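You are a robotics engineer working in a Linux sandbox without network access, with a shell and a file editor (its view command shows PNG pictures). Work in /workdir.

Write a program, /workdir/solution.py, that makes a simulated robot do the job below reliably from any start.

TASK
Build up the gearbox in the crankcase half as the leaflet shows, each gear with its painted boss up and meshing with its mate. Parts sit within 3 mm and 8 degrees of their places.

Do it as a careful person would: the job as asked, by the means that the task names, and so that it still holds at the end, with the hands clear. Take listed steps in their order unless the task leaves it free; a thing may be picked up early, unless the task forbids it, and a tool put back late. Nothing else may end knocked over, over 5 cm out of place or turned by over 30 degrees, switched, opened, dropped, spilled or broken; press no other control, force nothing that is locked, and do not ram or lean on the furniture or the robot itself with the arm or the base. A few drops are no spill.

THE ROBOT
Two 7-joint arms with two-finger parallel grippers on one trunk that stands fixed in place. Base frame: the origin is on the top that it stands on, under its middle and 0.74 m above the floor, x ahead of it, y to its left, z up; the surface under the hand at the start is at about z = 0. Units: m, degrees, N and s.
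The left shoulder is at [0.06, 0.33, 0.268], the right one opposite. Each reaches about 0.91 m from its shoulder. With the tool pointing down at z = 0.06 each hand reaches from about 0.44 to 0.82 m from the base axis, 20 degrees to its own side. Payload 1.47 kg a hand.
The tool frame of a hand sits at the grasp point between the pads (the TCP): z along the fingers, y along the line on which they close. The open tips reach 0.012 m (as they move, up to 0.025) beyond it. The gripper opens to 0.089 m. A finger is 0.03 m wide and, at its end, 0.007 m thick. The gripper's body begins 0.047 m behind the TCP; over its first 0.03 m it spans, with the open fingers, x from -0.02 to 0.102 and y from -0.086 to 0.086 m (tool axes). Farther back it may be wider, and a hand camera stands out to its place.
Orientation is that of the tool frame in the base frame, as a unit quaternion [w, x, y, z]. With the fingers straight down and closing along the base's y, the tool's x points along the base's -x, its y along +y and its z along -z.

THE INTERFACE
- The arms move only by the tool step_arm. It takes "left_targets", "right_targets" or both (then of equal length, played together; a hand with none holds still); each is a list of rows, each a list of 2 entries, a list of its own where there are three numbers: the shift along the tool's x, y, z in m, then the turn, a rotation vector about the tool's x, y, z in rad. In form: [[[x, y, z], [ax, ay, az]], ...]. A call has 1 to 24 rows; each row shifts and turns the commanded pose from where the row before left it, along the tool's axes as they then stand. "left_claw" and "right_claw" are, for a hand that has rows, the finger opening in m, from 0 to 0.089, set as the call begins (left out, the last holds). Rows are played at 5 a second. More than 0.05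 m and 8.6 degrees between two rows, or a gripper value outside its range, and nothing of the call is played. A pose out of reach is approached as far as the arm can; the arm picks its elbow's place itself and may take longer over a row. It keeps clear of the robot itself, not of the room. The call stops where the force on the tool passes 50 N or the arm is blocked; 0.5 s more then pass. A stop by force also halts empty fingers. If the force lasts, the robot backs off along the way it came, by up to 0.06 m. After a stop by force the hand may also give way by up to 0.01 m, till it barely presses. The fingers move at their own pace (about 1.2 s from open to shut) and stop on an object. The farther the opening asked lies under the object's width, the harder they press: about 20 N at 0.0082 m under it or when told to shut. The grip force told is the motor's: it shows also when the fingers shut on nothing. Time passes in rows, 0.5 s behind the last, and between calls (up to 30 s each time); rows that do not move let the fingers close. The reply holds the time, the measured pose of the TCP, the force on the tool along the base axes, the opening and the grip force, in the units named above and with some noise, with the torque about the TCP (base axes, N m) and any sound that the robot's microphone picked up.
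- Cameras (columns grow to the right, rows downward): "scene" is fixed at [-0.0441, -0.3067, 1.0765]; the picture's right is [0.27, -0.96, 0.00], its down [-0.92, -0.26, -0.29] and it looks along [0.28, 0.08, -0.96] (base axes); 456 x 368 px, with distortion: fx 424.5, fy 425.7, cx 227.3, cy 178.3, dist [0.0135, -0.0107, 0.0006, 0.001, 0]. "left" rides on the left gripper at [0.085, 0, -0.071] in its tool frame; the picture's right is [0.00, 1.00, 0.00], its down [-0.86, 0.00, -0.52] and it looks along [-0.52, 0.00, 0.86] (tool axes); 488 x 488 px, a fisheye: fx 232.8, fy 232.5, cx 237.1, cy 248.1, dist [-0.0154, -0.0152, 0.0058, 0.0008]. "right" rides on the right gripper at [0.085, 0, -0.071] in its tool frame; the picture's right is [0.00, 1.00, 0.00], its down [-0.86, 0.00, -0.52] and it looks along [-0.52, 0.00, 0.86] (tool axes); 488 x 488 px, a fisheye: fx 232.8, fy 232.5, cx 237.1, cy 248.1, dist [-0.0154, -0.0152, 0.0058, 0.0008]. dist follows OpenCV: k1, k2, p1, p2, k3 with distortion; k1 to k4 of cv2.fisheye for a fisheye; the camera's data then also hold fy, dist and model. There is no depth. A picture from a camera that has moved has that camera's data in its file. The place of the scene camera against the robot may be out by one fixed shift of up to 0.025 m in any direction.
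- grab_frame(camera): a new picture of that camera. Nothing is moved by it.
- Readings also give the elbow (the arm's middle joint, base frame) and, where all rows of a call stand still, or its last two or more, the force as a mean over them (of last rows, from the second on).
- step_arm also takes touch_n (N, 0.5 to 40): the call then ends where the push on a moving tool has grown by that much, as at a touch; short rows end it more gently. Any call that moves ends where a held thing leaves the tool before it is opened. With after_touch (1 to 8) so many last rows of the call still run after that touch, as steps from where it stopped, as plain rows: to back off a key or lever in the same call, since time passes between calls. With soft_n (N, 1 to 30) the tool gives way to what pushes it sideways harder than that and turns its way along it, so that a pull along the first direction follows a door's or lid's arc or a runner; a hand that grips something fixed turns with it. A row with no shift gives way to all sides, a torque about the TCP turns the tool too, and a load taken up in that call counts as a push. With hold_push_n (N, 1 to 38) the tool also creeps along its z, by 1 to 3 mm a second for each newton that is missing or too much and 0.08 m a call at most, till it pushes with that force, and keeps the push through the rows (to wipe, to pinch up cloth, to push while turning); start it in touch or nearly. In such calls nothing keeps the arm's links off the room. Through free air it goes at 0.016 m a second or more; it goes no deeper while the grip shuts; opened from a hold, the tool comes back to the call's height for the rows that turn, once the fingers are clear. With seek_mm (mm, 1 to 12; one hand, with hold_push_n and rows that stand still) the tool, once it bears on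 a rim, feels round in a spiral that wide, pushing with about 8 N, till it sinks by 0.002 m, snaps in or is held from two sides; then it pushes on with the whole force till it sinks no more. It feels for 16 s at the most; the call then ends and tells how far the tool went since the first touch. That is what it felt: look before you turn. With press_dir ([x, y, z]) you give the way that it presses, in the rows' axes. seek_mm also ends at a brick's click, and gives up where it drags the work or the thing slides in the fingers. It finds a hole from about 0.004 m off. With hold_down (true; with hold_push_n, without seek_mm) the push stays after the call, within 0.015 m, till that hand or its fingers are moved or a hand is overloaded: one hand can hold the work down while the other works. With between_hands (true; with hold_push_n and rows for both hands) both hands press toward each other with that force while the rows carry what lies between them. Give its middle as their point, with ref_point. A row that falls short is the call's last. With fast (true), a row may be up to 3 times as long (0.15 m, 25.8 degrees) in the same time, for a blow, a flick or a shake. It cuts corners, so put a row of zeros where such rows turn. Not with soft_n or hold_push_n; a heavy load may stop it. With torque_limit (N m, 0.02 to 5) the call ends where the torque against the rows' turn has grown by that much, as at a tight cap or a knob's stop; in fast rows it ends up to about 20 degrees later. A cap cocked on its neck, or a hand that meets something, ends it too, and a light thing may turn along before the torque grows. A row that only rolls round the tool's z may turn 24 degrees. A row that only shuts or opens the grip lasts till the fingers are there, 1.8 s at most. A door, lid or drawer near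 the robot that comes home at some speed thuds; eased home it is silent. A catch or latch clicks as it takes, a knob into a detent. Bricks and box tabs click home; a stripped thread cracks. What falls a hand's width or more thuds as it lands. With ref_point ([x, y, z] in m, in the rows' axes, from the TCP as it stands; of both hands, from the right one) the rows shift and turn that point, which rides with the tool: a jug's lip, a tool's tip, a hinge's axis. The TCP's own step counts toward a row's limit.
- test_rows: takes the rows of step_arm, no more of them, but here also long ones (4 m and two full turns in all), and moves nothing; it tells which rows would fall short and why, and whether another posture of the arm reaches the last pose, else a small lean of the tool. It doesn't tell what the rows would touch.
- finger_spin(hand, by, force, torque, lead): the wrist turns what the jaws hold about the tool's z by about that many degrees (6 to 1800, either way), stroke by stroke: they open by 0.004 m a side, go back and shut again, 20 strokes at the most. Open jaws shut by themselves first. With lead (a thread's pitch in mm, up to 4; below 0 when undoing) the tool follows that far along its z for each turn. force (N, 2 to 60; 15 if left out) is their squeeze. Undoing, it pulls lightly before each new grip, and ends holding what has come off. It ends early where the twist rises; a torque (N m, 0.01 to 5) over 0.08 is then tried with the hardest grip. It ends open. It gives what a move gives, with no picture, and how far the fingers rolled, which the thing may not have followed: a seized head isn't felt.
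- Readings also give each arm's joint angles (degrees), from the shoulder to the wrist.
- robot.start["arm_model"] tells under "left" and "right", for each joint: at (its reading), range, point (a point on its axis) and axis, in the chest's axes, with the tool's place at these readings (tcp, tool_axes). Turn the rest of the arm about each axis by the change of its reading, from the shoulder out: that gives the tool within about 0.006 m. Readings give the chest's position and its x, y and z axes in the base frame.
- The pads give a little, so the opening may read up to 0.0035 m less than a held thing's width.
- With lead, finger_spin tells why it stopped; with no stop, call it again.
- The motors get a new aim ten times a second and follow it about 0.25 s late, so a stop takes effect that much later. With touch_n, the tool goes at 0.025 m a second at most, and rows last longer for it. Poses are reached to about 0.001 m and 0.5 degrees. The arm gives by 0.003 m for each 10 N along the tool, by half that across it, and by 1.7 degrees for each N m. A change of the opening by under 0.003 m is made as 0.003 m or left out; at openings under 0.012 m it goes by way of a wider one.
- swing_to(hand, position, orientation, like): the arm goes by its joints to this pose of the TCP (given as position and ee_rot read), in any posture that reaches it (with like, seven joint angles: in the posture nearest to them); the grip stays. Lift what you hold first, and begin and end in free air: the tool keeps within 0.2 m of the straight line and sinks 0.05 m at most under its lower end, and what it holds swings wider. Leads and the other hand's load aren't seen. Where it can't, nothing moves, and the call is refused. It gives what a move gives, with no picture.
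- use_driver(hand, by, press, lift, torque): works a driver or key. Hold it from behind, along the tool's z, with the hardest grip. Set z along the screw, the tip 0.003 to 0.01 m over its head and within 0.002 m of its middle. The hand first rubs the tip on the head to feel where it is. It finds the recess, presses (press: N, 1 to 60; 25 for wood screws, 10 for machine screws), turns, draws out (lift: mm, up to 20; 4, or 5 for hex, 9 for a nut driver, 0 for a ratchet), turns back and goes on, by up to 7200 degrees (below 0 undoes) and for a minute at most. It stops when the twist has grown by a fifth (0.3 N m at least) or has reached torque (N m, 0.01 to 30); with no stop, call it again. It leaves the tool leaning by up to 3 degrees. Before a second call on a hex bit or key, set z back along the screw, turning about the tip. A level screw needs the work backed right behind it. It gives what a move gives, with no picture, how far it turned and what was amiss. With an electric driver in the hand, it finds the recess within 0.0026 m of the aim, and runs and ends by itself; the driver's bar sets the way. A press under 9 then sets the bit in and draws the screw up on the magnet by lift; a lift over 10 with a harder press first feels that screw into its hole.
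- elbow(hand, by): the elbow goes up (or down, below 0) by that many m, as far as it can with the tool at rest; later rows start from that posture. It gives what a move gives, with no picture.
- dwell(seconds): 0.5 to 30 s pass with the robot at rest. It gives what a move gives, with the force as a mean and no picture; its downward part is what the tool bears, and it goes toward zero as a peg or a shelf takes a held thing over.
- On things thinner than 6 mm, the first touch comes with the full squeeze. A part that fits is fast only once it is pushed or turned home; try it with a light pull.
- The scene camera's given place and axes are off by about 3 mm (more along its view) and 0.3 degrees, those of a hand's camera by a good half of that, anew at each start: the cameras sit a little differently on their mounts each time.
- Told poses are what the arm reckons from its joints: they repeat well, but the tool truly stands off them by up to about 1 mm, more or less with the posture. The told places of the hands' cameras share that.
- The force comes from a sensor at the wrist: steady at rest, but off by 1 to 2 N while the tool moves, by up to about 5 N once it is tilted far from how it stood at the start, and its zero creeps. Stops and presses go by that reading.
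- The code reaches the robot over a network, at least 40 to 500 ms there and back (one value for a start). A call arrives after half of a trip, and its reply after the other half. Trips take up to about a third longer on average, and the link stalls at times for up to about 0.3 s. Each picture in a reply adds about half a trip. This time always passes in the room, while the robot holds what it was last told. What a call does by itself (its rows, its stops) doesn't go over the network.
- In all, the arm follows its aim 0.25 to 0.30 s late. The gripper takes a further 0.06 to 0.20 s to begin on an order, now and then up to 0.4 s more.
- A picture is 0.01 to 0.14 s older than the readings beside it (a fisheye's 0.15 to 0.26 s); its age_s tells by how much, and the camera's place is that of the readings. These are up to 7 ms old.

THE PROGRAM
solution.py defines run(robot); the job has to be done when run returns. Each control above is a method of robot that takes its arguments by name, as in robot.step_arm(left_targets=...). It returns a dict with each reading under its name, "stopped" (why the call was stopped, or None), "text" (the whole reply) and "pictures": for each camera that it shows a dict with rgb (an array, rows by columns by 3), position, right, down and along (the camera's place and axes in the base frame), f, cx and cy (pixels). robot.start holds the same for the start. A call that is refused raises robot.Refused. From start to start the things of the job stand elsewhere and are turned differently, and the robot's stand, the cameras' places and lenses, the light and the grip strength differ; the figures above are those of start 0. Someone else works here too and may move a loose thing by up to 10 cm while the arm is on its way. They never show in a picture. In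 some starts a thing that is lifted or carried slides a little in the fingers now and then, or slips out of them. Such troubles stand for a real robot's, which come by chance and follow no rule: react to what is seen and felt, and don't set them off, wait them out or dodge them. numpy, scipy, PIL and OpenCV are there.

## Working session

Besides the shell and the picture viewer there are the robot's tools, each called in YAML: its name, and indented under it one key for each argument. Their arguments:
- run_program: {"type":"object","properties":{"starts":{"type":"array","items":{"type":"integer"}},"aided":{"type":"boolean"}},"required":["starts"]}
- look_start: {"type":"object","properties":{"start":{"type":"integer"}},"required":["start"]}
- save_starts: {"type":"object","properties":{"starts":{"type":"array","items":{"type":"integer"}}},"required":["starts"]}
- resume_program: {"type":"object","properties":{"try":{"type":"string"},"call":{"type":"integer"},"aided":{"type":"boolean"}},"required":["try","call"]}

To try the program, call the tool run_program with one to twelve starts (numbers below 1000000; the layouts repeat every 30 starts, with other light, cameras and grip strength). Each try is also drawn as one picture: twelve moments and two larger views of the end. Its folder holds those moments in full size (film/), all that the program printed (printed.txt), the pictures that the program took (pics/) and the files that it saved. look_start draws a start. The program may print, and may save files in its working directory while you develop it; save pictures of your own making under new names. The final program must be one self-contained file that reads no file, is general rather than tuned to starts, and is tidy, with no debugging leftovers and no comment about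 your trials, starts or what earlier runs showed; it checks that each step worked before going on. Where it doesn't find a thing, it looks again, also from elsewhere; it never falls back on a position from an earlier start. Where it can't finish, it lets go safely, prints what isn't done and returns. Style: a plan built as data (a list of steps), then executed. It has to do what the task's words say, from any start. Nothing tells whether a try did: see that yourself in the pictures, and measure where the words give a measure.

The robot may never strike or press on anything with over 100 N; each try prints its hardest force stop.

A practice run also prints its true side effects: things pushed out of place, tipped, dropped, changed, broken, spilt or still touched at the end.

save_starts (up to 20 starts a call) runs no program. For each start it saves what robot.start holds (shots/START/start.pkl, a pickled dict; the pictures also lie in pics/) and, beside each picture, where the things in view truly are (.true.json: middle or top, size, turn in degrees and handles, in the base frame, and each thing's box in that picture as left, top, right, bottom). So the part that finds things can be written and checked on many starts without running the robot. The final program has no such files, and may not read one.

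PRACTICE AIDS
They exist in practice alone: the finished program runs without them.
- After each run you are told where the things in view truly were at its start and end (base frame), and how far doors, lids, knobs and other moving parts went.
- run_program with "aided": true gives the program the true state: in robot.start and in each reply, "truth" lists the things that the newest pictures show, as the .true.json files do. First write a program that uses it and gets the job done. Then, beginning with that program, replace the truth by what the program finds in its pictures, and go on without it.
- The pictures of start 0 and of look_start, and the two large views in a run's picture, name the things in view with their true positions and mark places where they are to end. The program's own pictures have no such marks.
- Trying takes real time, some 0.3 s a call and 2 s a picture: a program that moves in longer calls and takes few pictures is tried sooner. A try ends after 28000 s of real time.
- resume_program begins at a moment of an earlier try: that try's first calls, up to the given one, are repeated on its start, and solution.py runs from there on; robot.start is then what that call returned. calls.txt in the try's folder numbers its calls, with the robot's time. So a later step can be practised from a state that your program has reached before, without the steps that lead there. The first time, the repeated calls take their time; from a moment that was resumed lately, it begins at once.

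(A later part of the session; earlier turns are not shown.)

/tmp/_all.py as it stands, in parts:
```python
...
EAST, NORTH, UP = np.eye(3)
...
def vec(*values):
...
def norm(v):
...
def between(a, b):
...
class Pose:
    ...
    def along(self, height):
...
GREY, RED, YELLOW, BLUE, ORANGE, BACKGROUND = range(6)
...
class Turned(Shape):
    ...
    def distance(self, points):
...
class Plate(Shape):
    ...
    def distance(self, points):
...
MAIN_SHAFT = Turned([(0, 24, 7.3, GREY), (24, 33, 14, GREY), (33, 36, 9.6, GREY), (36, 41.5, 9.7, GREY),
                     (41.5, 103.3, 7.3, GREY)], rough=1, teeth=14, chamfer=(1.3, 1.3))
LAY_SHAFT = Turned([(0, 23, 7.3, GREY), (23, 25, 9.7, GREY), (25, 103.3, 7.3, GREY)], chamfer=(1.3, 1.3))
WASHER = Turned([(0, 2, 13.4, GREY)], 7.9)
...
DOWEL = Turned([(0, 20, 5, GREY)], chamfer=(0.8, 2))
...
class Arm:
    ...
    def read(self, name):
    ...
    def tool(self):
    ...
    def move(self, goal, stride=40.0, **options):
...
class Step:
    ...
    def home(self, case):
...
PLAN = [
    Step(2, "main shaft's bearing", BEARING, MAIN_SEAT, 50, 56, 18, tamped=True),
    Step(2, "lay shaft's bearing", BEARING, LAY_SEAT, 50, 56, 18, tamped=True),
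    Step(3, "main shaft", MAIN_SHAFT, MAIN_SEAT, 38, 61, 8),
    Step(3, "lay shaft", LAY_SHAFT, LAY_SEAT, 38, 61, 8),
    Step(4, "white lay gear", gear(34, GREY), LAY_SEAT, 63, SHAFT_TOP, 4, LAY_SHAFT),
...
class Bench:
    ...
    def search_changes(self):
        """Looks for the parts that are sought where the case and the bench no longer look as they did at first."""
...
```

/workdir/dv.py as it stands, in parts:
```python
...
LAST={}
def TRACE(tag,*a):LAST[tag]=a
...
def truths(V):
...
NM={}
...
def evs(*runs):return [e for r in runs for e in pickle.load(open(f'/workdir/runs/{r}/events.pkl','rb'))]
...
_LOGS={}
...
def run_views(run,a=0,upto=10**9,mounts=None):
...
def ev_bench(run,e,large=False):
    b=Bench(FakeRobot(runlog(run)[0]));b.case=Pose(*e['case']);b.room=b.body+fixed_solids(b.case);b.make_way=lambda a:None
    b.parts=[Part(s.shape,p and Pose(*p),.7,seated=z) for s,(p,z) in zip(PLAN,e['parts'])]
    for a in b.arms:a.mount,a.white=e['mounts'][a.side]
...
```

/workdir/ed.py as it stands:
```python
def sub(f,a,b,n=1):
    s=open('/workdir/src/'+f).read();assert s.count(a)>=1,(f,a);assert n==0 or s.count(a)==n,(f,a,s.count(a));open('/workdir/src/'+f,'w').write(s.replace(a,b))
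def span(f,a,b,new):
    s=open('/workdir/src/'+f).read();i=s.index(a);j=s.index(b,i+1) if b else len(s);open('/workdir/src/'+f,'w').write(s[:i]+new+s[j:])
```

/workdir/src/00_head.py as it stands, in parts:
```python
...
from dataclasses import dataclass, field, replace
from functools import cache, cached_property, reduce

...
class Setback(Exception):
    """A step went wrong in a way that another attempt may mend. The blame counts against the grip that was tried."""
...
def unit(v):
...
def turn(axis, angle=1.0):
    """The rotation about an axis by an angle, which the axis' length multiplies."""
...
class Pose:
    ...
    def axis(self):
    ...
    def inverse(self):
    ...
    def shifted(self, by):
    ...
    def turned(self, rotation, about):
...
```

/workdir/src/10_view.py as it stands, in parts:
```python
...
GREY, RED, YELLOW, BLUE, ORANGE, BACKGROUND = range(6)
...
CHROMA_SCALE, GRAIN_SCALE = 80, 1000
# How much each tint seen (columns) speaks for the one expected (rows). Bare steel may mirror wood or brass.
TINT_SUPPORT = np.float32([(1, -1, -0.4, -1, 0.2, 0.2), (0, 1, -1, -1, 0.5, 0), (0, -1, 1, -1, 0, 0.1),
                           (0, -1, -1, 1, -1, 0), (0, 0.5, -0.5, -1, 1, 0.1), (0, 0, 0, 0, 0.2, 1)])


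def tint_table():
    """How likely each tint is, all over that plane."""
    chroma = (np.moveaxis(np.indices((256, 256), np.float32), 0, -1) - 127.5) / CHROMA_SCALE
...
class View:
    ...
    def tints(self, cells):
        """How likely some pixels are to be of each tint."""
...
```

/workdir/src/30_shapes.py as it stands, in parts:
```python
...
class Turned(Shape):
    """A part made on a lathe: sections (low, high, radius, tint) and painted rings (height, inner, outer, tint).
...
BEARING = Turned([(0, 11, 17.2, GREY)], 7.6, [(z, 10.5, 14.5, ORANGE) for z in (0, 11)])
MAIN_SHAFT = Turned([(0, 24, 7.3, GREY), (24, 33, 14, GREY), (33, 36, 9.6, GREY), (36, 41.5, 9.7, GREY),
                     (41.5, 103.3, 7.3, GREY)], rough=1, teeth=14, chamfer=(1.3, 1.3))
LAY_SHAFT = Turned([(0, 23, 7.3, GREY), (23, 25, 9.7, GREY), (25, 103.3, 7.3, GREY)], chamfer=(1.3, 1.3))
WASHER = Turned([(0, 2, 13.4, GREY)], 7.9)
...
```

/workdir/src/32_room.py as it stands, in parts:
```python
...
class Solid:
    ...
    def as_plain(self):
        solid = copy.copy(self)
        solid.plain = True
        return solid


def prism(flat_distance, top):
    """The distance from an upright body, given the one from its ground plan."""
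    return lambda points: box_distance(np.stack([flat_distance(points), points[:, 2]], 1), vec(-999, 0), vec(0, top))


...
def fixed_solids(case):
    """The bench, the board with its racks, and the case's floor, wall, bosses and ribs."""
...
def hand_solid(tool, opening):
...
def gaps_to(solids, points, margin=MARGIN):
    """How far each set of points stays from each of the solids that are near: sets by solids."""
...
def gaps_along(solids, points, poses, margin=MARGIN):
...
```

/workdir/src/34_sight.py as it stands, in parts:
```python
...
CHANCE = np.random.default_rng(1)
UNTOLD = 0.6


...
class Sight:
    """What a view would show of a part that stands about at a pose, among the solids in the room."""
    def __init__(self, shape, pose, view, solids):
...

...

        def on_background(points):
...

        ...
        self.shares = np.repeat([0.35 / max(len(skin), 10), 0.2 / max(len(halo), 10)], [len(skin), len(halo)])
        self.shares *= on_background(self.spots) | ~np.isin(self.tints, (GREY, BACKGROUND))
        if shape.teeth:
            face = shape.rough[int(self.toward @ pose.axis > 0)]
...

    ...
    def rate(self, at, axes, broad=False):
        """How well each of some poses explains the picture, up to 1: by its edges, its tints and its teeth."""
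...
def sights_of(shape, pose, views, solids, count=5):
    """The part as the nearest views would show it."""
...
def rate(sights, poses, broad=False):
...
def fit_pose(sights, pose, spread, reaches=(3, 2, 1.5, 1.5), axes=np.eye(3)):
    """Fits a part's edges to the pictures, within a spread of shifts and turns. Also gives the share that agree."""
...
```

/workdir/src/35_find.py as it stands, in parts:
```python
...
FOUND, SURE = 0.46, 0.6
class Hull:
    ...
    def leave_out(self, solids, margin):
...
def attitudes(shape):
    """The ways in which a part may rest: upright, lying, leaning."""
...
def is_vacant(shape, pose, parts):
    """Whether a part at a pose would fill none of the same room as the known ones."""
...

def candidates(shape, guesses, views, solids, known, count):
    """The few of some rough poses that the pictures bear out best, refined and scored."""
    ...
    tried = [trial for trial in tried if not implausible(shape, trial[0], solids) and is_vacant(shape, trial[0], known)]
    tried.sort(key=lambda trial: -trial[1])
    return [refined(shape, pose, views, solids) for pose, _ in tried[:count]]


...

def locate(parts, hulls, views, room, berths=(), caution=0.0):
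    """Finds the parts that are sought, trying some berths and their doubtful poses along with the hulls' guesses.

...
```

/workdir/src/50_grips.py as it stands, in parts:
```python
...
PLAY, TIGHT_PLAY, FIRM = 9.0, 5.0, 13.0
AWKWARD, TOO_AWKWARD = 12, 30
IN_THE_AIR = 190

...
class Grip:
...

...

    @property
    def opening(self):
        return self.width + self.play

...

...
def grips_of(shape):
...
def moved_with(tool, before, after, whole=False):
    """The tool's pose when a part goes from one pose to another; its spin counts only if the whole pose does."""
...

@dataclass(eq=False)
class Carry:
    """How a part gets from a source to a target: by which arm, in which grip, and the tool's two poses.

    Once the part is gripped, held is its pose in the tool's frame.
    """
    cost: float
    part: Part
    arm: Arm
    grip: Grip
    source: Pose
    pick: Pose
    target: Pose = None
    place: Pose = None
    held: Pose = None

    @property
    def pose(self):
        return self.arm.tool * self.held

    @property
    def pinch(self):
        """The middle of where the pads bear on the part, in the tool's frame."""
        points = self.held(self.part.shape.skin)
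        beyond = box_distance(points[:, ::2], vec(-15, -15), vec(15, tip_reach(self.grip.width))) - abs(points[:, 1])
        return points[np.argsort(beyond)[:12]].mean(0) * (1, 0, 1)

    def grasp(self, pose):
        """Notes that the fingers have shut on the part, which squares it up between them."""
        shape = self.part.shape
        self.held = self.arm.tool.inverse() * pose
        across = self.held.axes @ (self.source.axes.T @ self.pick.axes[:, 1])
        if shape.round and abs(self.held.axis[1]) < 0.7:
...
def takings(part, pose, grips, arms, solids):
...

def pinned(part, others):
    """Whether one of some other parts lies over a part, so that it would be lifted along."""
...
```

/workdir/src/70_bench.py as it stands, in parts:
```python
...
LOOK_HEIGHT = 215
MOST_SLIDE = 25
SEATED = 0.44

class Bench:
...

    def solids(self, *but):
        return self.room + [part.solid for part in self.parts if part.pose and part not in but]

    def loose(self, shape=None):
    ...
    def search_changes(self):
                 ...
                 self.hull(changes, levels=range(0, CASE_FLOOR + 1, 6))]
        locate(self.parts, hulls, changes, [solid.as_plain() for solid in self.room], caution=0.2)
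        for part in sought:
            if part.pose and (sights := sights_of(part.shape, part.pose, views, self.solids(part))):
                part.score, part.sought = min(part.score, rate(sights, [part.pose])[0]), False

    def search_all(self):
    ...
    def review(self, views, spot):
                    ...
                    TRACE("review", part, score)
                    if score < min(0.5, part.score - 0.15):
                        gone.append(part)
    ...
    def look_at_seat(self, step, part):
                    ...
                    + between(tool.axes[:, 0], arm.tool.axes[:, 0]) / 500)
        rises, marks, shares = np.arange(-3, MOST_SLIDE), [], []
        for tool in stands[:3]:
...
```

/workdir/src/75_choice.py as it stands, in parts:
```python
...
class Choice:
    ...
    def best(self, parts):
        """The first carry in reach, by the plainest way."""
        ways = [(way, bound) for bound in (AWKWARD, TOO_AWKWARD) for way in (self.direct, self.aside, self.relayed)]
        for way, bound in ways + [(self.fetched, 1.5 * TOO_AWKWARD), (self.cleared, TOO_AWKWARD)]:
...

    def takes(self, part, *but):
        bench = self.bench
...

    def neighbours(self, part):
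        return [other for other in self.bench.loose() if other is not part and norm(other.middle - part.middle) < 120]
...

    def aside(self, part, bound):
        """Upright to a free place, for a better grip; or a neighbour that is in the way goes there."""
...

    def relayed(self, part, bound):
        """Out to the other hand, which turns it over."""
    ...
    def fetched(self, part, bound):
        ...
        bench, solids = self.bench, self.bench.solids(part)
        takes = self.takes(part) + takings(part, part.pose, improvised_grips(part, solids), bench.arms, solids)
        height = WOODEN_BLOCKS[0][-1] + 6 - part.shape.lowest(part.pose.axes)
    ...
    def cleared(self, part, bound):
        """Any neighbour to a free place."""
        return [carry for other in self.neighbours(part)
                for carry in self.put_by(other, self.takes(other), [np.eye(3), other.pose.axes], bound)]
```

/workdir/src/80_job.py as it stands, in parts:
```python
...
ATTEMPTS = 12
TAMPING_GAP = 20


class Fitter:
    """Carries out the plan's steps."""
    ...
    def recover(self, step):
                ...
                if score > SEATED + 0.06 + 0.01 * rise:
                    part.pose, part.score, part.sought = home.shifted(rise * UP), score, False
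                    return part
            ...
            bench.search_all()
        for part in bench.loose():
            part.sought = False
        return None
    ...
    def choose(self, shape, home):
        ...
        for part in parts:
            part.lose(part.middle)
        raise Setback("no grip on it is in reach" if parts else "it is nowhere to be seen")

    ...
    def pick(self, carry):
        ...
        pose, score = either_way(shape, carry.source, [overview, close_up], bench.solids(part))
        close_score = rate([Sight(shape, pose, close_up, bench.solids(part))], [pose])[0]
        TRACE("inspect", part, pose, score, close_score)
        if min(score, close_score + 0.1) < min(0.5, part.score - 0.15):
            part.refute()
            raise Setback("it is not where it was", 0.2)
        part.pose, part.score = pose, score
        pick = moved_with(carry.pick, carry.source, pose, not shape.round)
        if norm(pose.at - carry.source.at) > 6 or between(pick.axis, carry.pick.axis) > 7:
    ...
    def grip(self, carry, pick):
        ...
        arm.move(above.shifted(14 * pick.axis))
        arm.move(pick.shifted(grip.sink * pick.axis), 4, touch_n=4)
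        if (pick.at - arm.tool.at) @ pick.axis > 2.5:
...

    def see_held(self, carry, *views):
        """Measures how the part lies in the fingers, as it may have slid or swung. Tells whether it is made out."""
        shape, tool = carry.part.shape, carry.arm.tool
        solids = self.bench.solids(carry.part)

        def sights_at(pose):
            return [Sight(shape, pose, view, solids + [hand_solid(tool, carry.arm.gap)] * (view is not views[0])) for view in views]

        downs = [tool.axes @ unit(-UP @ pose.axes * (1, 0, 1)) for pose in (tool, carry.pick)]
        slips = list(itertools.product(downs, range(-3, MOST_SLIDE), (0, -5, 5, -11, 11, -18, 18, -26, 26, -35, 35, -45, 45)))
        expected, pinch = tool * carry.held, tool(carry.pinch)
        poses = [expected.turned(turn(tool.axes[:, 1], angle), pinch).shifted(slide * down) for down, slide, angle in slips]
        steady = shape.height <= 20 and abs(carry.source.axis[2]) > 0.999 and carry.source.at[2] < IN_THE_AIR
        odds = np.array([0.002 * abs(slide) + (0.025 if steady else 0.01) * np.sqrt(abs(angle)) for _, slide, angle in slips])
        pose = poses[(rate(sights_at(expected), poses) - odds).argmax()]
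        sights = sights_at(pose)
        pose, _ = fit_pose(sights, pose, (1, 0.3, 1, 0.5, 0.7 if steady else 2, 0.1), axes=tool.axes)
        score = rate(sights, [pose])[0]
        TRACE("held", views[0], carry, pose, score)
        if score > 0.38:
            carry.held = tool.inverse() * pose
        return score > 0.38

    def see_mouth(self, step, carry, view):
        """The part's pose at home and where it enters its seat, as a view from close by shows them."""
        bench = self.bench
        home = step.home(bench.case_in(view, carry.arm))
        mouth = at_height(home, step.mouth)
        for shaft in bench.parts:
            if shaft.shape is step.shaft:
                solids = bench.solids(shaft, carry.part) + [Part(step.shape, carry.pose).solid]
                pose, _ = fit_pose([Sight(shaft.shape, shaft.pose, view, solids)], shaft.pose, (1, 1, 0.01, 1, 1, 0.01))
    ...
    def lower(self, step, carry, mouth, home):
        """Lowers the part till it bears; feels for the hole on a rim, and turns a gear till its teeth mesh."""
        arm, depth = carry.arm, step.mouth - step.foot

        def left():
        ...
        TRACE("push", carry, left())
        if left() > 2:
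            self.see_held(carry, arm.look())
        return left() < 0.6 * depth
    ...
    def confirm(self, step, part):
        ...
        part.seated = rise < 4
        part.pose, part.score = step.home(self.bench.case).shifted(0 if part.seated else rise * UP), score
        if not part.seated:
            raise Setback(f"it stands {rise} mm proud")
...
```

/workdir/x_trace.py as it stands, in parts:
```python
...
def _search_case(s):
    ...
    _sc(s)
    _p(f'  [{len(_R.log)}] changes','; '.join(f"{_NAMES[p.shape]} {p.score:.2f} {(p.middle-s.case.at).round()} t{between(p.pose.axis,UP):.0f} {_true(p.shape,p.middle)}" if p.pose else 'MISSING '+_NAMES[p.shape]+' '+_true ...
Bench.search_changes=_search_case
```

```bash
cd /workdir && export OMP_NUM_THREADS=1 OPENBLAS_NUM_THREADS=1 && for v in "(0, 23, 7.3, GREY), (23, 25, 9.7, GREY), (25, 33, 14, GREY), (33, 36, 9.6, GREY), (36, 41.5, 9.7, GREY),|(41.5, 103.3, 7.3, GREY)], rough=2" "(0, 24, 7.3, GREY), (24, 33, 14, GREY), (33, 36, 8, GREY), (36, 41.3, 9.6, GREY),|(41.3, 103.3, 7.3, GREY)], rough=1" "(0, 24, 7.3, GREY), (24, 33, 14, GREY), (33, 36, 9.6, GREY), (36, 41.3, 9.6, GREY),|(41.3, 103.3, 7.3, GREY)], rough=1"; do python - "$v" <<'E'
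import sys
from ed import *
a,b=sys.argv[1].split('|')
span('30_shapes.py','MAIN_SHAFT = Turned(','LAY_SHAFT =',f'MAIN_SHAFT = Turned([{a}\n                     {b}, teeth=14, chamfer=(1.3, 1.3))\n')
E
python t_held.py "main shaft" 2>/dev/null | tail -1; done; cat t_drop.py; cat x_drop.py
```

```text
main shaft           21 score min/med 0.47 0.56 xy,z,tilt mean [0.76 0.85 0.48] max [1.38 2.98 0.93]
main shaft           21 score min/med 0.49 0.59 xy,z,tilt mean [0.7  0.47 0.4 ] max [1.23 1.53 0.79]
main shaft           21 score min/med 0.48 0.55 xy,z,tilt mean [0.83 1.01 0.52] max [1.38 3.81 1.46]
"crude settling of dropped parts, offline"
from t_plan import *
def staged(s,i):
    b=laid(s);c=b.case
    for st in PLAN[:i]:
        q=b.loose(st.shape)[0];q.pose=st.home(c);q.seated=True
    return b,b.loose(PLAN[i].shape)[0]
def surface(sh):
    P=sh.edges.points if sh.round else sh.edges.points
    if sh.round:
        P=[]
        for lo,hi,r,_ in sh.sections:
            for z in np.linspace(lo,hi,2+int((hi-lo)/5)):P.append(arc(z*UP,r,pitch=3.5).points)
            for rr in np.arange(r-4,sh.bore,-4):P+=[arc(z*UP,rr,pitch=5).points for z in(lo,hi)]
        return np.concatenate(P)
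    return np.concatenate([P[::2],sh.skin[:100]])
def settle(sh,solids,xy,rng):
    lo=np.r_[xy-110,-6];n=(111,111,100);G=lo+2*np.stack(np.meshgrid(*map(np.arange,n),indexing='ij'),-1).astype(np.float32)
    D=np.concatenate([gaps_to(solids,g.reshape(-1,1,3),4).min(1) for g in G]).reshape(n)
    S=surface(sh)-sh.bulk*UP
    def en(at,ax):
        Q=(at[:,None]+S@ax.transpose(0,2,1)-lo)/2
        d=ndimage.map_coordinates(D,Q.reshape(-1,3).T,order=1,mode='nearest').reshape(len(at),-1)
        return at[:,2]+3*(np.minimum(d,0)**2).sum(1),d.min(1)
    ax=turn(rng.normal(size=3)*rng.choice([15,90]));Z=np.arange(190,0,-1.);A=np.c_[np.tile(xy,(len(Z),1)),Z]
    at=A[np.argmax(en(A,np.tile(ax,(len(Z),1,1)))[1]<0.2)]
    for sg in [1.2]*70+[.5]*40+[.15]*25:
        d=rng.normal(size=(40,6))*sg;d[0]=0
        T=at+d[:,:3];R=turn(d[:,3:]*57/max(sh.radius,sh.height/2))@ax
        k=(en(T,R)[0]+.05*norm(d)).argmin();at,ax=T[k],R[k]
    return Pose(at-sh.bulk*ax[:,2],ax)
def make(n):
    rng=np.random.default_rng(n);s=int(rng.integers(30));i=n%18;b,p=staged(s,i)
    while True:
        xy=rng.uniform((-100,-150),(110,150))
        if outline_distance(np.r_[xy,0][None],RIM)[0]<0:break
    q=settle(p.shape,b.solids(p),b.case.at[:2]+xy,rng);return n,s,i,q.at,q.axes
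def trial(d):
    n,s,i,at,ax=d;b,p=staged(s,i);p.pose=Pose(at,ax);F=Fitter(b);st=PLAN[i];home=st.handed_in(b.case);t=time.time()
    for o in b.loose(p.shape):
        if o is not p:o.seated=True
    o=f"{n} {NM[p.shape]} {(p.middle-b.case.at).round()} t{between(p.pose.axis,UP):.0f} "
    try:cy=F.choose(p.shape,home)
    except Setback:return o+f'FAIL {time.time()-t:.0f}s'
    g=cy.grip;kind='seat' if cy.target is home else 'relay' if cy.target.at[2]>190 else 'OTHER' if cy.part is not p else f'aside t{between(cy.target.axis,UP):.0f}'
    return o+f"{kind} {cy.cost:.0f} {'IMP' if g.cost%.5 else ''} w{g.width:.0f} lean {between(cy.pick.axis,-UP):.0f} {time.time()-t:.0f}s"
if __name__=='__main__':
    from multiprocessing import Pool
    if sys.argv[1]=='make':pickle.dump(Pool(2).map(make,range(144),1),open('drops.pkl','wb'))
    else:
        D=pickle.load(open('drops.pkl','rb'));D=[D[int(k)] for k in sys.argv[2:]] or D
        for r in Pool(2).imap(trial,D,1):print(r,flush=True)


# ======== dev: let parts fall on purpose, to practise the recovery
ATTEMPTS=5
_ins=Fitter.insert;_done=set();_rng=None
_WHICH=lambda i:_rng.random()<_PROB[i]
_PROB=[.2,.2,.25,.25]+[.6]*7+[.5,.5,.3,.3,.5,.5,.5]
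def _insert(s,step,carry):
    global _rng
    if _rng is None:_rng=np.random.default_rng(int(abs(s.bench.case.at[:2].sum())*1e4)+_SEED)
    i=PLAN.index(step)
    if i not in _done:
        _done.add(i)
        if _WHICH(i):
            b,arm=s.bench,carry.arm
            over=carry.placing(at_height(carry.target,step.mouth+30))
            way=b.route(arm,over);top=max(p.at[2] for p in way)
            d=[norm(((p*carry.held).at-carry.target.at)[:2]) for p in way];want=_rng.uniform(35,125)
            k=next(j for j,x in enumerate(d) if x<want);k=max(k,1)
            off=_rng.uniform(-35,35,3)*(1,1,0)
            b.travel(arm,at_height(way[k-1],top).shifted(off),leeway=30)
            arm.play(arm.rows([arm.tool.shifted(j*(way[k].at-way[k-1].at)*(.5,.5,0)) for j in(1,2)])+[STILL]*2,carry.grip.width+PLAY)
            _p('  FORCED DROP',step.name,(carry.pose.at-b.case.at).round())
            carry.check()
    return _ins(s,step,carry)
Fitter.insert=_insert
_SEED=0
_fit=Fitter.fit
def _fit2(s,step):
    _search_all.n=0
    try:ok=_fit(s,step)
    except StopIteration:ok=False
    if not ok and PLAN.index(step)>=11:
        print('GAVE UP',step.name)
        for p in s.bench.parts:
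            if not p.pose or p.shape is step.shape and not p.seated and norm((p.middle-s.bench.case.at)[:2])<130:p.pose=Pose(vec(2000,0,0));p.seated=True;p.sought=False
        return True
    return ok
Fitter.fit=_fit2
```

```bash
cd /workdir && export OMP_NUM_THREADS=1 OPENBLAS_NUM_THREADS=1 && python - <<'E'
from ed import *
span('30_shapes.py','MAIN_SHAFT = Turned(','LAY_SHAFT =','''MAIN_SHAFT = Turned([(0, 24, 7.3, GREY), (24, 33, 14, GREY), (33, 36, 8, GREY), (36, 41.3, 9.6, GREY),
                     (41.3, 103.3, 7.3, GREY)], rough=1, teeth=14, chamfer=(1.3, 1.3))
''')
E
cat > t_chg.py <<'E'
"search_changes on logged views"
from dv import *
import dv
def prep(run,k=None):
    E=evs(run);k0=[x for x in E if x['tag']=='locate'][0]['k'];out=[]
    for e in E:
        if e['tag']=='case' and k in(None,e['k']):
            b=ev_bench(run,e,True);F=[v for v in run_views(run,0,k0) if v.tool.at[2]>180]
            b.firsts={a:[v for v in F if v.side==a.side] for a in b.arms}
            V=run_views(run,e['k']+1,e['k']+70)[:len(F)]
            if len(V)<len(F) or any(norm(a.tool.at-c.tool.at)>25 for a,c in zip(V,F)):continue
            for i,p in enumerate(b.parts):p.sought=i in e['was']
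            yield e,b,V
def go(run):
    o=[]
    try:
      for e,b,V in prep(run):
        it=iter(V);b.travel=lambda *a,**k:None
        for a in b.arms:a.look=lambda:next(it)
        b.search_changes();T=truths([v for v in V if v.truth])
        for i in e['was']:
            p=b.parts[i];ts=[1000*vec(*t['centre']) for t in T if all(k in t['name'] for k in NM[p.shape].split())]
            def d(m):return min([norm(t-m) for t in ts],default=np.nan)
            off=[(s,q.along(sh.height/2),q) for s,sh,q in LAST['offers'][0] if sh is p.shape]
            o.append(f"{run} {e['k']} {NM[p.shape]} {p.score:.2f} "+'; '.join(f"{s:.2f} {(m-b.case.at).round()} t{between(q.axis,UP):.0f} d{d(m):.0f}" for s,m,q in [x for j,x in enumerate(off) if all(norm(x[1]-y[1])>6 for y in off[:j])][:3]))
    except Exception as x:o.append(run+' '+repr(x))
    dv._LOGS.clear();return o
if __name__=='__main__':
    from multiprocessing import Pool
    R=sys.argv[1:] or [f.split('/')[1] for f in sorted(glob.glob('runs/0[2-9]*/trace.txt')) if '] changes' in open(f).read()]
    for o in Pool(2).imap(go,R,1):print(*o,sep='\n',flush=True)
E
time python t_chg.py | sed 's/  */ /g'
```

```text
025_start1 55 bearing 0.50 0.50 [-151. 53. 17.] t0 d1; 0.33 [ 7. 66. 37.] t90 d160; 0.33 [-9. 90. 37.] t90 d148
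025_start1 159 main shaft 0.49 0.60 [30. 35. 88.] t0 d1; 0.42 [29. 35. 42.] t178 d46; 0.38 [37. 31. 57.] t13 d32
025_start2 408 dowel 0.63 0.63 [ -31. -245. 22.] t0 dnan; 0.48 [86. 7. 57.] t82 dnan; 0.46 [ 96. -42. 41.] t90 dnan
025_start3 277 blue lay gear 0.75 0.78 [ 17. -239. 20.] t0 d1; 0.30 [ 43. -17. 34.] t146 d223; 0.24 [ 23. -24. 48.] t102 d217
025_start7 263 blue lay gear 0.82 0.83 [ -10. -237. 20.] t0 d1; 0.30 [ 3. -43. 64.] t0 d199; 0.17 [ 22. -25. 44.] t0 d215
025_start7 427 dowel 0.68 0.73 [-191. -164. 5.] t90 dnan; 0.59 [79. 95. 48.] t16 dnan; 0.46 [ 92. -48. 47.] t41 dnan
025_start9 89 bearing 0.72 0.74 [-253. 54. 5.] t180 d2; 0.69 [ 1. -0. 55.] t179 d1; 0.50 [ 2. 2. 64.] t16 d8
025_start9 232 red main gear 0.47 0.47 [ 16. 187. 20.] t0 d1; 0.35 [ 25. -33. 37.] t90 d221; 0.31 [ 24. -37. 53.] t97 d227
025_start9 322 yellow main gear 0.64 0.64 [ 16. 262. 20.] t0 d1; 0.26 [-21. -37. 55.] t90 d304; 0.25 [ 28. -45. 39.] t90 d309
025_start9 426 blue main gear 0.71 0.71 [ -9. 339. 20.] t0 d1; 0.23 [21. -1. 51.] t118 d342; 0.22 [ 17. -19. 44.] t0 d359
025_start9 475 blue main gear 0.69 0.69 [-10. 338. 20.] t0 d1; 0.35 [-3. 3. 64.] t0 d338; 0.33 [-10. 344. 24.] t130 d7
025_start9 544 blue lay gear 0.75 0.76 [ 17. -296. 20.] t0 d1; 0.33 [ 18. -18. 28.] t180 d277; 0.32 [-12. -18. 64.] t180 d281
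027_start10 265 blue main gear 0.72 0.72 [-49. 55. 44.] t180 d2; 0.38 [-71. 50. 47.] t91 d24; 0.35 [-58. 67. 44.] t180 d15
027_start10 448 kick start spindle 0.63 0.64 [ 3. 278. 26.] t90 d0; 0.52 [-16. 272. 26.] t90 d20; 0.35 [ 0. -22. 70.] t90 d303
027_start10 497 kick start spindle 0.65 0.65 [ 24. 283. 26.] t90 d1; 0.52 [ 6. 276. 26.] t90 d20; 0.33 [-13. -26. 70.] t90 d315
027_start12 48 bearing 0.61 0.63 [-306. -118. 5.] t180 d2; 0.32 [-17. 68. 37.] t90 d193; 0.31 [ -67. -112. 53.] t90 d245
027_start12 387 thrust washer 0.38 0.56 [-6. 17. 44.] t115 d86; 0.54 [-26. -23. 52.] t89 d83; 0.54 [-25. -17. 49.] t90 d84
027_start13 144 main shaft 0.50 0.52 [49. 27. 67.] t93 d1; 0.50 [62. 26. 41.] t56 d29; 0.44 [51. 25. 56.] t77 d12
027_start13 208 main shaft 0.50 0.52 [47. 27. 67.] t93 d1; 0.49 [62. 26. 39.] t45 d31; 0.41 [55. 52. 34.] t90 d42
027_start13 562 dowel 0.57 0.59 [75. 94. 46.] t0 dnan; 0.57 [-113. -157. 22.] t0 dnan; 0.54 [-21. -4. 46.] t0 dnan
027_start13 613 dowel 0.58 0.58 [-113. -157. 22.] t0 dnan; 0.53 [-21. -5. 46.] t0 dnan; 0.51 [75. 94. 46.] t180 dnan
027_start16 190 red lay gear 0.59 0.59 [ 135. -328. 17.] t22 d1; 0.45 [ 138. -330. 8.] t0 d11; 0.38 [ 0. 1. 64.] t0 d358
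027_start16 381 thrust washer 0.49 0.61 [-25. -19. 49.] t90 d84; 0.59 [ 90. -46. 48.] t86 d130; 0.59 [-8. 20. 44.] t101 d86
027_start18 75 bearing 0.65 0.68 [-0. -0. 56.] t180 d1; 0.66 [-317. -102. 5.] t180 d1; 0.43 [-3. -2. 73.] t65 d17
027_start6 230 yellow lay gear 0.70 0.45 [ -11. -205. 20.] t0 d0; 0.36 [ 24. -25. 38.] t90 d184; 0.30 [ -2. -47. 64.] t180 d164
027_start6 308 blue main gear 0.70 0.36 [-21. -26. 37.] t90 d378; 0.35 [ 24. -26. 37.] t90 d374; 0.32 [ -6. -53. 42.] t133 d403
027_start6 574 oil strainer 0.85 0.85 [ 5. 192. 14.] t90 d1; 0.53 [82. 23. 37.] t0 d186; 0.52 [93. 2. 40.] t16 d210
027_start7 74 bearing 0.70 0.70 [-123. 261. 17.] t180 d1; 0.69 [-0. -0. 55.] t1 d1; 0.60 [ 0. 1. 61.] t0 d6
real	4m58.869s
user	9m18.993s
sys	0m1.008s
```

```bash
cd /workdir && export OMP_NUM_THREADS=1 OPENBLAS_NUM_THREADS=1 && cat > _a.py <<'E'
from ed import *
# paint contradicts bare steel, also where grey would tell nothing
sub('10_view.py','''# How much each tint seen (columns) speaks for the one expected (rows). Bare steel may mirror wood or brass.
TINT_SUPPORT = np.float32([(1, -1, -0.4, -1, 0.2, 0.2), (0, 1, -1, -1, 0.5, 0), (0, -1, 1, -1, 0, 0.1),
                           (0, -1, -1, 1, -1, 0), (0, 0.5, -0.5, -1, 1, 0.1), (0, 0, 0, 0, 0.2, 1)])
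''','''# How much each tint seen (columns) speaks for the one expected (rows). Bare steel may mirror wood or brass.
# The last row is for steel in front of other metal, where only paint tells anything.
UNTOLD, UNPAINTED = 0.6, 6
TINT_SUPPORT = np.float32([(1, -1, -0.4, -1, 0.2, 0.2), (0, 1, -1, -1, 0.5, 0), (0, -1, 1, -1, 0, 0.1),
                           (0, -1, -1, 1, -1, 0), (0, 0.5, -0.5, -1, 1, 0.1), (0, 0, 0, 0, 0.2, 1),
                           (UNTOLD, -1, UNTOLD, -1, UNTOLD, UNTOLD)])
''')
sub('34_sight.py','UNTOLD = 0.6\n','')
sub('34_sight.py','''        self.shares *= on_background(self.spots) | ~np.isin(self.tints, (GREY, BACKGROUND))
''','''        before_metal = ~on_background(self.spots)
        self.shares[before_metal & (self.tints == BACKGROUND)] = 0
        self.tints[before_metal & (self.tints == GREY)] = UNPAINTED
''')
# solids with a berth
sub('32_room.py','''        solid.plain = True
        return solid
''','''        solid.plain = True
        return solid

    def grown(self, by):
        solid = copy.copy(self)
        solid.low, solid.high, solid.distance = self.low - by, self.high + by, lambda points: self.distance(points) - by
        return solid
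''')
# parts and locate
span('35_find.py','@dataclass(eq=False)\nclass Part:','    @property\n    def middle','''@dataclass(eq=False)
class Part:
    """One of the gearbox' parts. While it is sought, it has a doubtful pose or none, and maybe a spot where it was lost.

    Its score is that of its find; later pictures have to reach the bar for it to count as still there.
    """
    shape: Shape
    pose: Pose = None
    score: float = 0.0
    bar: float = 0.0
    sought: bool = True
    lost_at: np.ndarray = None
    seated: bool = False
    mishaps: Counter = field(default_factory=Counter)
    refuted: list = field(default_factory=list)

    def find(self, pose, score):
        self.pose, self.score, self.sought = pose, score, score < SURE
        self.expect(score)

    def expect(self, score):
        self.bar = np.clip(score - 0.15, 0.35, 0.5)

    def lose(self, near):
        self.pose, self.score, self.sought, self.lost_at = None, 0.0, True, near

    def refute(self):
        """Notes that the part is not to be had where it seemed to be."""
        self.refuted.append(self.middle)
        self.lose(self.middle)

''')
span('35_find.py','def locate(',None,'''def credit(shape, pose, score, refuted, casting, berths):
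    """A find's score, less for sinking into the casting away from a berth, and barely enough at a refuted spot."""
    if not any(owner is shape and norm(pose.along(shape.height / 2) - berth.along(shape.height / 2)) < 6
               for owner, berth in berths):
        depth = -np.percentile(gaps_to(casting, pose(shape.skin)[:, None]).min(1), 10)
        score -= 0.05 * np.clip(depth - 1.5, 0, 5)
    repeats = sum(norm(pose.along(shape.height / 2) - spot) < 8 for spot in refuted)
    return min(score, FOUND + (score - FOUND) * 0.3 ** repeats)


def locate(parts, hulls, views, room, berths, caution=0.0, casting=()):
    """Finds the parts that are sought, trying some berths and their doubtful poses along with the hulls' guesses.

    The striking ones come first, as a piece of one can pass for a plain part. Caution holds a find back till more
    attitudes have been tried. Gives the doubtful finds, the best first.
    """
    offers = [(part.score, part.shape, part.pose) for part in parts if part.sought and part.pose]
    for part in parts:
        part.pose = None if part.sought else part.pose
    stages = [[part for part in parts if part.shape not in (MAIN_SHAFT, LAY_SHAFT, WASHER, DOWEL)],
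              [part for part in parts if part.shape in (MAIN_SHAFT, LAY_SHAFT)],
              [part for part in parts if part.shape in (WASHER, DOWEL)]]
    passes = [(0, 5, 0.62 + caution), (1, 12, 0.6 + caution), (2, 16, 0.56), (0, 16, 0.54), (2, 80, FOUND), (0, 16, FOUND)]
    for stage, (way, tries, bar) in itertools.product(stages, passes):
        known = [part for part in parts if part.pose]
        missing = [part for part in stage if not part.pose]
        solids = room + [part.solid for part in known]
        for hull in hulls if missing else ():
            hull.leave_out([part.solid for part in known], 4)
            for shape, count in Counter(part.shape for part in missing).items():
                guesses = hull.guesses(shape, attitudes(shape)[way], tries * count + 2)
                guesses += [pose for owner, pose in berths if owner is shape and not way]
                refuted = [spot for part in missing if part.shape is shape for spot in part.refuted]
                judge = partial(credit, shape, refuted=refuted, casting=casting, berths=berths)
                offers += [(judge(pose, score), shape, pose)
                           for pose, score in candidates(shape, guesses, views, solids, known, judge, count + way + 1)]
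        offers.sort(key=lambda offer: -offer[0])
        for score, shape, pose in offers:
            takers = [part for part in missing if part.shape is shape and not part.pose]
            if takers and score > bar and is_vacant(shape, pose, parts):
                takers[0].find(pose, score)
    TRACE("offers", offers)
    return [(shape, pose.along(shape.height / 2)) for _, shape, pose in offers if is_vacant(shape, pose, parts)]
''')
sub('35_find.py','def candidates(shape, guesses, views, solids, known, count):','def candidates(shape, guesses, views, solids, known, judge, count):')
sub('35_find.py','    tried.sort(key=lambda trial: -trial[1])\n','    tried.sort(key=lambda trial: -(trial[1] + judge(*trial)))\n')
sub('00_head.py','cache, cached_property, reduce','cache, cached_property, partial, reduce')
# bench
sub('70_bench.py','''    def solids(self, *but):
        return self.room + [part.solid for part in self.parts if part.pose and part not in but]
''','''    def solids(self, *but, berth=0.0):
        """The room and the parts but some, with a berth round the loose ones."""
        return self.room + [part.solid.grown(berth) if berth and not part.seated else part.solid
                            for part in self.parts if part.pose and part not in but]
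''')
sub('70_bench.py','''        locate(self.parts, hulls, changes, [solid.as_plain() for solid in self.room], caution=0.2)
        for part in sought:
            if part.pose and (sights := sights_of(part.shape, part.pose, views, self.solids(part))):
                part.score, part.sought = min(part.score, rate(sights, [part.pose])[0]), False
''','''        seats = [(step.shape, step.home(self.case)) for step in PLAN]
        casting = [solid for solid in fixed_solids(self.case) if not solid.plain]
        locate(self.parts, hulls, changes, [solid.as_plain() for solid in self.room], seats, 0.2, casting)
        for part in sought:
            if part.pose and (sights := sights_of(part.shape, part.pose, views, self.solids(part))):
                part.expect(rate(sights, [part.pose])[0])
''')
sub('70_bench.py','if score < min(0.5, part.score - 0.15):','if score < part.bar:')
sub('70_bench.py','MOST_SLIDE = 25\n','MOST_PROUD = 25\n')
sub('70_bench.py','np.arange(-3, MOST_SLIDE)','np.arange(-3, MOST_PROUD)')
# grips
span('50_grips.py','def pinned(',None,'''def headroom(part, others):
    """How near a part would come to some others when it is lifted, but for where it touches them already."""
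    solids, skin = [other.solid for other in others], part.shape.skin
    skin = skin[gaps_to(solids, part.pose(skin)[:, None]).min(1) > 1.5]
    return gaps_along(solids, skin, [part.pose.shifted(rise * UP) for rise in range(4, 100, 4)]).min()
''')
sub('50_grips.py','AWKWARD, TOO_AWKWARD = 12, 30\n','DETOUR, GRAZING, AWKWARD, TOO_AWKWARD = 3.5, 6, 12, 30\n')
# choice
sub('75_choice.py','for way in (self.direct, self.aside, self.relayed)]','for way in (self.onward, self.aside, self.relayed)]')
span('75_choice.py','    def takes(','    def neighbours','''    def takes(self, part, *but, berth=2.0):
        """The plain ways to take a part. There are none while another one lies over it."""
        bench = self.bench
        room = headroom(part, [other for other in bench.loose() if other not in (part, *but)])
        if room < -1:
            return []
        takes = takings(part, part.pose, grips_of(part.shape), bench.arms, bench.solids(part, *but, berth=berth))
        return [replace(take, cost=take.cost + GRAZING * (room < 3.5)) for take in takes]

''')
span('75_choice.py','    def aside(','    def relayed(','''    def shifted(self, part, bound):
        return self.put_by(part, self.takes(part), [np.eye(3), part.pose.axes], bound)

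    def onward(self, part, bound):
        """Straight to the seat; or a neighbour that is in the way goes to a free place first, if that pays."""
        found = self.direct(part, bound)
        worth = min([bound] + [carry.cost - DETOUR for carry in found])
        for other in self.neighbours(part) if worth > 0 else ():
            for after in self.direct(part, worth, other)[:1]:
                found += [replace(carry, cost=after.cost + DETOUR + carry.cost / 2) for carry in self.shifted(other, bound)]
        return found

    def aside(self, part, bound):
        """Upright to a free place, for a better grip."""
        return self.put_by(part, self.takes(part), [np.eye(3)], bound)

''')
sub('75_choice.py','takes = self.takes(part) + takings(','takes = self.takes(part, berth=0) + takings(')
span('75_choice.py','        return [carry for other in self.neighbours(part)\n',None,'''        return [carry for other in self.neighbours(part) for carry in self.shifted(other, bound)]
''')
# job
span('80_job.py','                    part.pose, part.score, part.sought = home.shifted','        for part in bench.loose():\n            part.sought = False','''                    part.find(home.shifted(rise * UP), score)
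                    part.sought = False
                    return part
        for part in lost:
            spot, part.lost_at = part.lost_at, None
            if part.sought:
                bench.search_round(spot)
        if any(part.sought for part in lost) or not bench.loose(step.shape):
            bench.search_changes()
        if all(part.sought and part.refuted for part in bench.loose(step.shape)):
            bench.search_all()
''')
sub('80_job.py','''            part.lose(part.middle)
        raise Setback("no grip''','''            part.refute()
        raise Setback("no grip''')
span('80_job.py','        close_score = rate(','        pick = moved_with(carry.pick, carry.source','''        close = Sight(shape, pose, close_up, bench.solids(part))
        TRACE("inspect", part, pose, score, rate([close], [pose])[0])
        if score < part.bar or close.share > 0.5 and rate([close], [pose])[0] < part.bar - 0.1:
            part.refute()
            raise Setback("it is not where it was", 0.2)
        part.pose = pose
''')
sub('80_job.py','arm.move(pick.shifted(grip.sink * pick.axis), 4, touch_n=4)','arm.move(pick.shifted(grip.sink * pick.axis), 1.5 if grip.sink else 4, touch_n=4)')
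span('80_job.py','    def see_held(','    def see_mouth(','''    def see_held(self, carry, *views):
        """Measures how the part lies in the fingers, as it may have slid or swung. Tells whether it is made out.

        A short part that hangs level in a good grip hardly swings before it has borne on something.
        """
        shape, tool = carry.part.shape, carry.arm.tool
        solids = self.bench.solids(carry.part)

        def sights_at(pose):
            return [Sight(shape, pose, view, solids + [hand_solid(tool, carry.arm.gap)] * (view is not views[0])) for view in views]

        expected, pinch = tool * carry.held, tool(carry.pinch)
        steady = shape.height <= 20 and carry.grip.cost < 2 and carry.source.axis[2] * expected.axis[2] > 0.99 and not carry.borne
        downs = [tool.axes @ unit(-UP @ pose.axes * (1, 0, 1)) for pose in (tool, carry.pick)]
        slips = list(itertools.product(downs, range(-3, int(min(shape.height + 8, MOST_SLIDE))), (0, -1, 1)))
        poses, odds = [], []
        for angle in 0, -5, 5, -11, 11, -18, 18, -26, 26, -35, 35, -45, 45:
            swung = expected.turned(turn(tool.axes[:, 1], angle), pinch)
            poses += [swung.shifted(slide * down + aside * np.cross(tool.axes[:, 1], down)) for down, slide, aside in slips]
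            odds += [0.002 * abs(slide) + 0.01 * abs(aside) + (0.05 if steady else 0.01) * np.sqrt(abs(angle))
                     for _, slide, aside in slips]
        pose = poses[(rate(sights_at(expected), poses) - odds).argmax()]
        sights = sights_at(pose)
        pose, _ = fit_pose(sights, pose, (1, 0.3, 1, 0.5, 0.7 if steady else 2, 0.1), axes=tool.axes)
        score = max(sight.rate(pose.at[None], pose.axes[None])[0] for sight in sights)
        TRACE("held", views[0], carry, pose, score)
        if score > MADE_OUT:
            carry.held = tool.inverse() * pose
        return score > MADE_OUT

''')
sub('80_job.py','TAMPING_GAP = 20\n','TAMPING_GAP = 20\nMOST_SLIDE = 40\nMADE_OUT = 0.4\n')
sub('80_job.py','''        arm, depth = carry.arm, step.mouth - step.foot
''','''        arm, depth, carry.borne = carry.arm, step.mouth - step.foot, True
''')
sub('80_job.py','        if left() > 2:\n','        if 2 < left() < 0.6 * depth:\n')
sub('80_job.py','''        part.pose, part.score = step.home(self.bench.case).shifted(0 if part.seated else rise * UP), score
''','''        part.pose = step.home(self.bench.case).shifted(0 if part.seated else rise * UP)
        part.expect(score)
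''')
sub('50_grips.py','''    held: Pose = None

''','''    held: Pose = None
    borne: bool = False

''')
sub('50_grips.py',"    Once the part is gripped, held is its pose in the tool's frame.\n","    Once the part is gripped, held is its pose in the tool's frame; borne tells that it has been pushed against its seat.\n")
E
python _a.py && sed -i 's/Part(s.shape,p and Pose(\*p),.7,seated=z)/Part(s.shape,p and Pose(*p),.7,.5,False,seated=z)/' dv.py && ./build.sh x_trace.py && python t_held.py 2>/dev/null | tail -32
```

```text
027_start10 315 blue main gear [ 0.1 -1.  -0.3] tilt 174.8 171 0.99 -2.4150537495614066 165 -27.90418881340754
027_start11 259 blue main gear [-1.6  1.3 -0.9] tilt 4.7 1 0.75 9.3 0 15
027_start18 369 thrust washer [-1.  -0.2  0.7] tilt 0.4 5 0.6 0.9 45 0.9
027_start6 290 yellow lay gear [0.1 1.3 0.2] tilt 4.8 0 0.77 9.3 0 15
027_start6 557 oil strainer [ 1.6 -0.4 -1.2] tilt 12.5 4 0.7 19 25 3
027_start7 422 kick start spindle [-1.9 -1.8 -0.7] tilt 0.7 1 0.63 54 0 15
bearing              40 score min/med 0.58 0.65 xy,z,tilt mean [0.79 0.46 0.46] max [2.37 1.12 1.55]
main shaft           21 score min/med 0.49 0.6 xy,z,tilt mean [0.75 0.49 0.37] max [1.55 1.22 0.85]
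lay shaft            20 score min/med 0.59 0.61 xy,z,tilt mean [0.92 0.41 0.4 ] max [1.61 1.02 0.75]
white lay gear       19 score min/med 0.76 0.85 xy,z,tilt mean [0.6 0.5 0.3] max [1.13 1.84 0.73]
red main gear        19 score min/med 0.62 0.67 xy,z,tilt mean [0.53 0.41 0.29] max [0.93 1.19 0.81]
red lay gear         19 score min/med 0.73 0.83 xy,z,tilt mean [0.6  0.4  0.38] max [1.19 1.45 1.23]
yellow main gear     19 score min/med 0.61 0.76 xy,z,tilt mean [0.66 0.55 0.51] max [1.54 1.76 2.26]
yellow lay gear      19 score min/med 0.66 0.72 xy,z,tilt mean [0.68 0.47 0.6 ] max [1.31 0.96 4.83]
blue main gear       20 score min/med 0.64 0.68 xy,z,tilt mean [0.79 0.76 0.69] max [2.   1.82 3.83]
blue lay gear        19 score min/med 0.61 0.73 xy,z,tilt mean [0.65 0.47 0.4 ] max [1.4  1.09 0.98]
thrust washer        36 score min/med 0.57 0.71 xy,z,tilt mean [0.68 0.46 0.57] max [1.82 1.49 4.64]
shift drum           25 score min/med 0.51 0.56 xy,z,tilt mean [0.71 0.59 0.36] max [1.41 1.77 0.83]
kick start spindle   24 score min/med 0.53 0.62 xy,z,tilt mean [1.05 0.82 0.61] max [2.63 2.19 2.41]
dowel                37 score min/med 0.52 0.66 xy,z,tilt mean [nan nan nan] max [nan nan nan]
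oil strainer         21 score min/med 0.64 0.81 xy,z,tilt mean [0.84 0.58 0.85] max [1.7  1.29 8.55]
```

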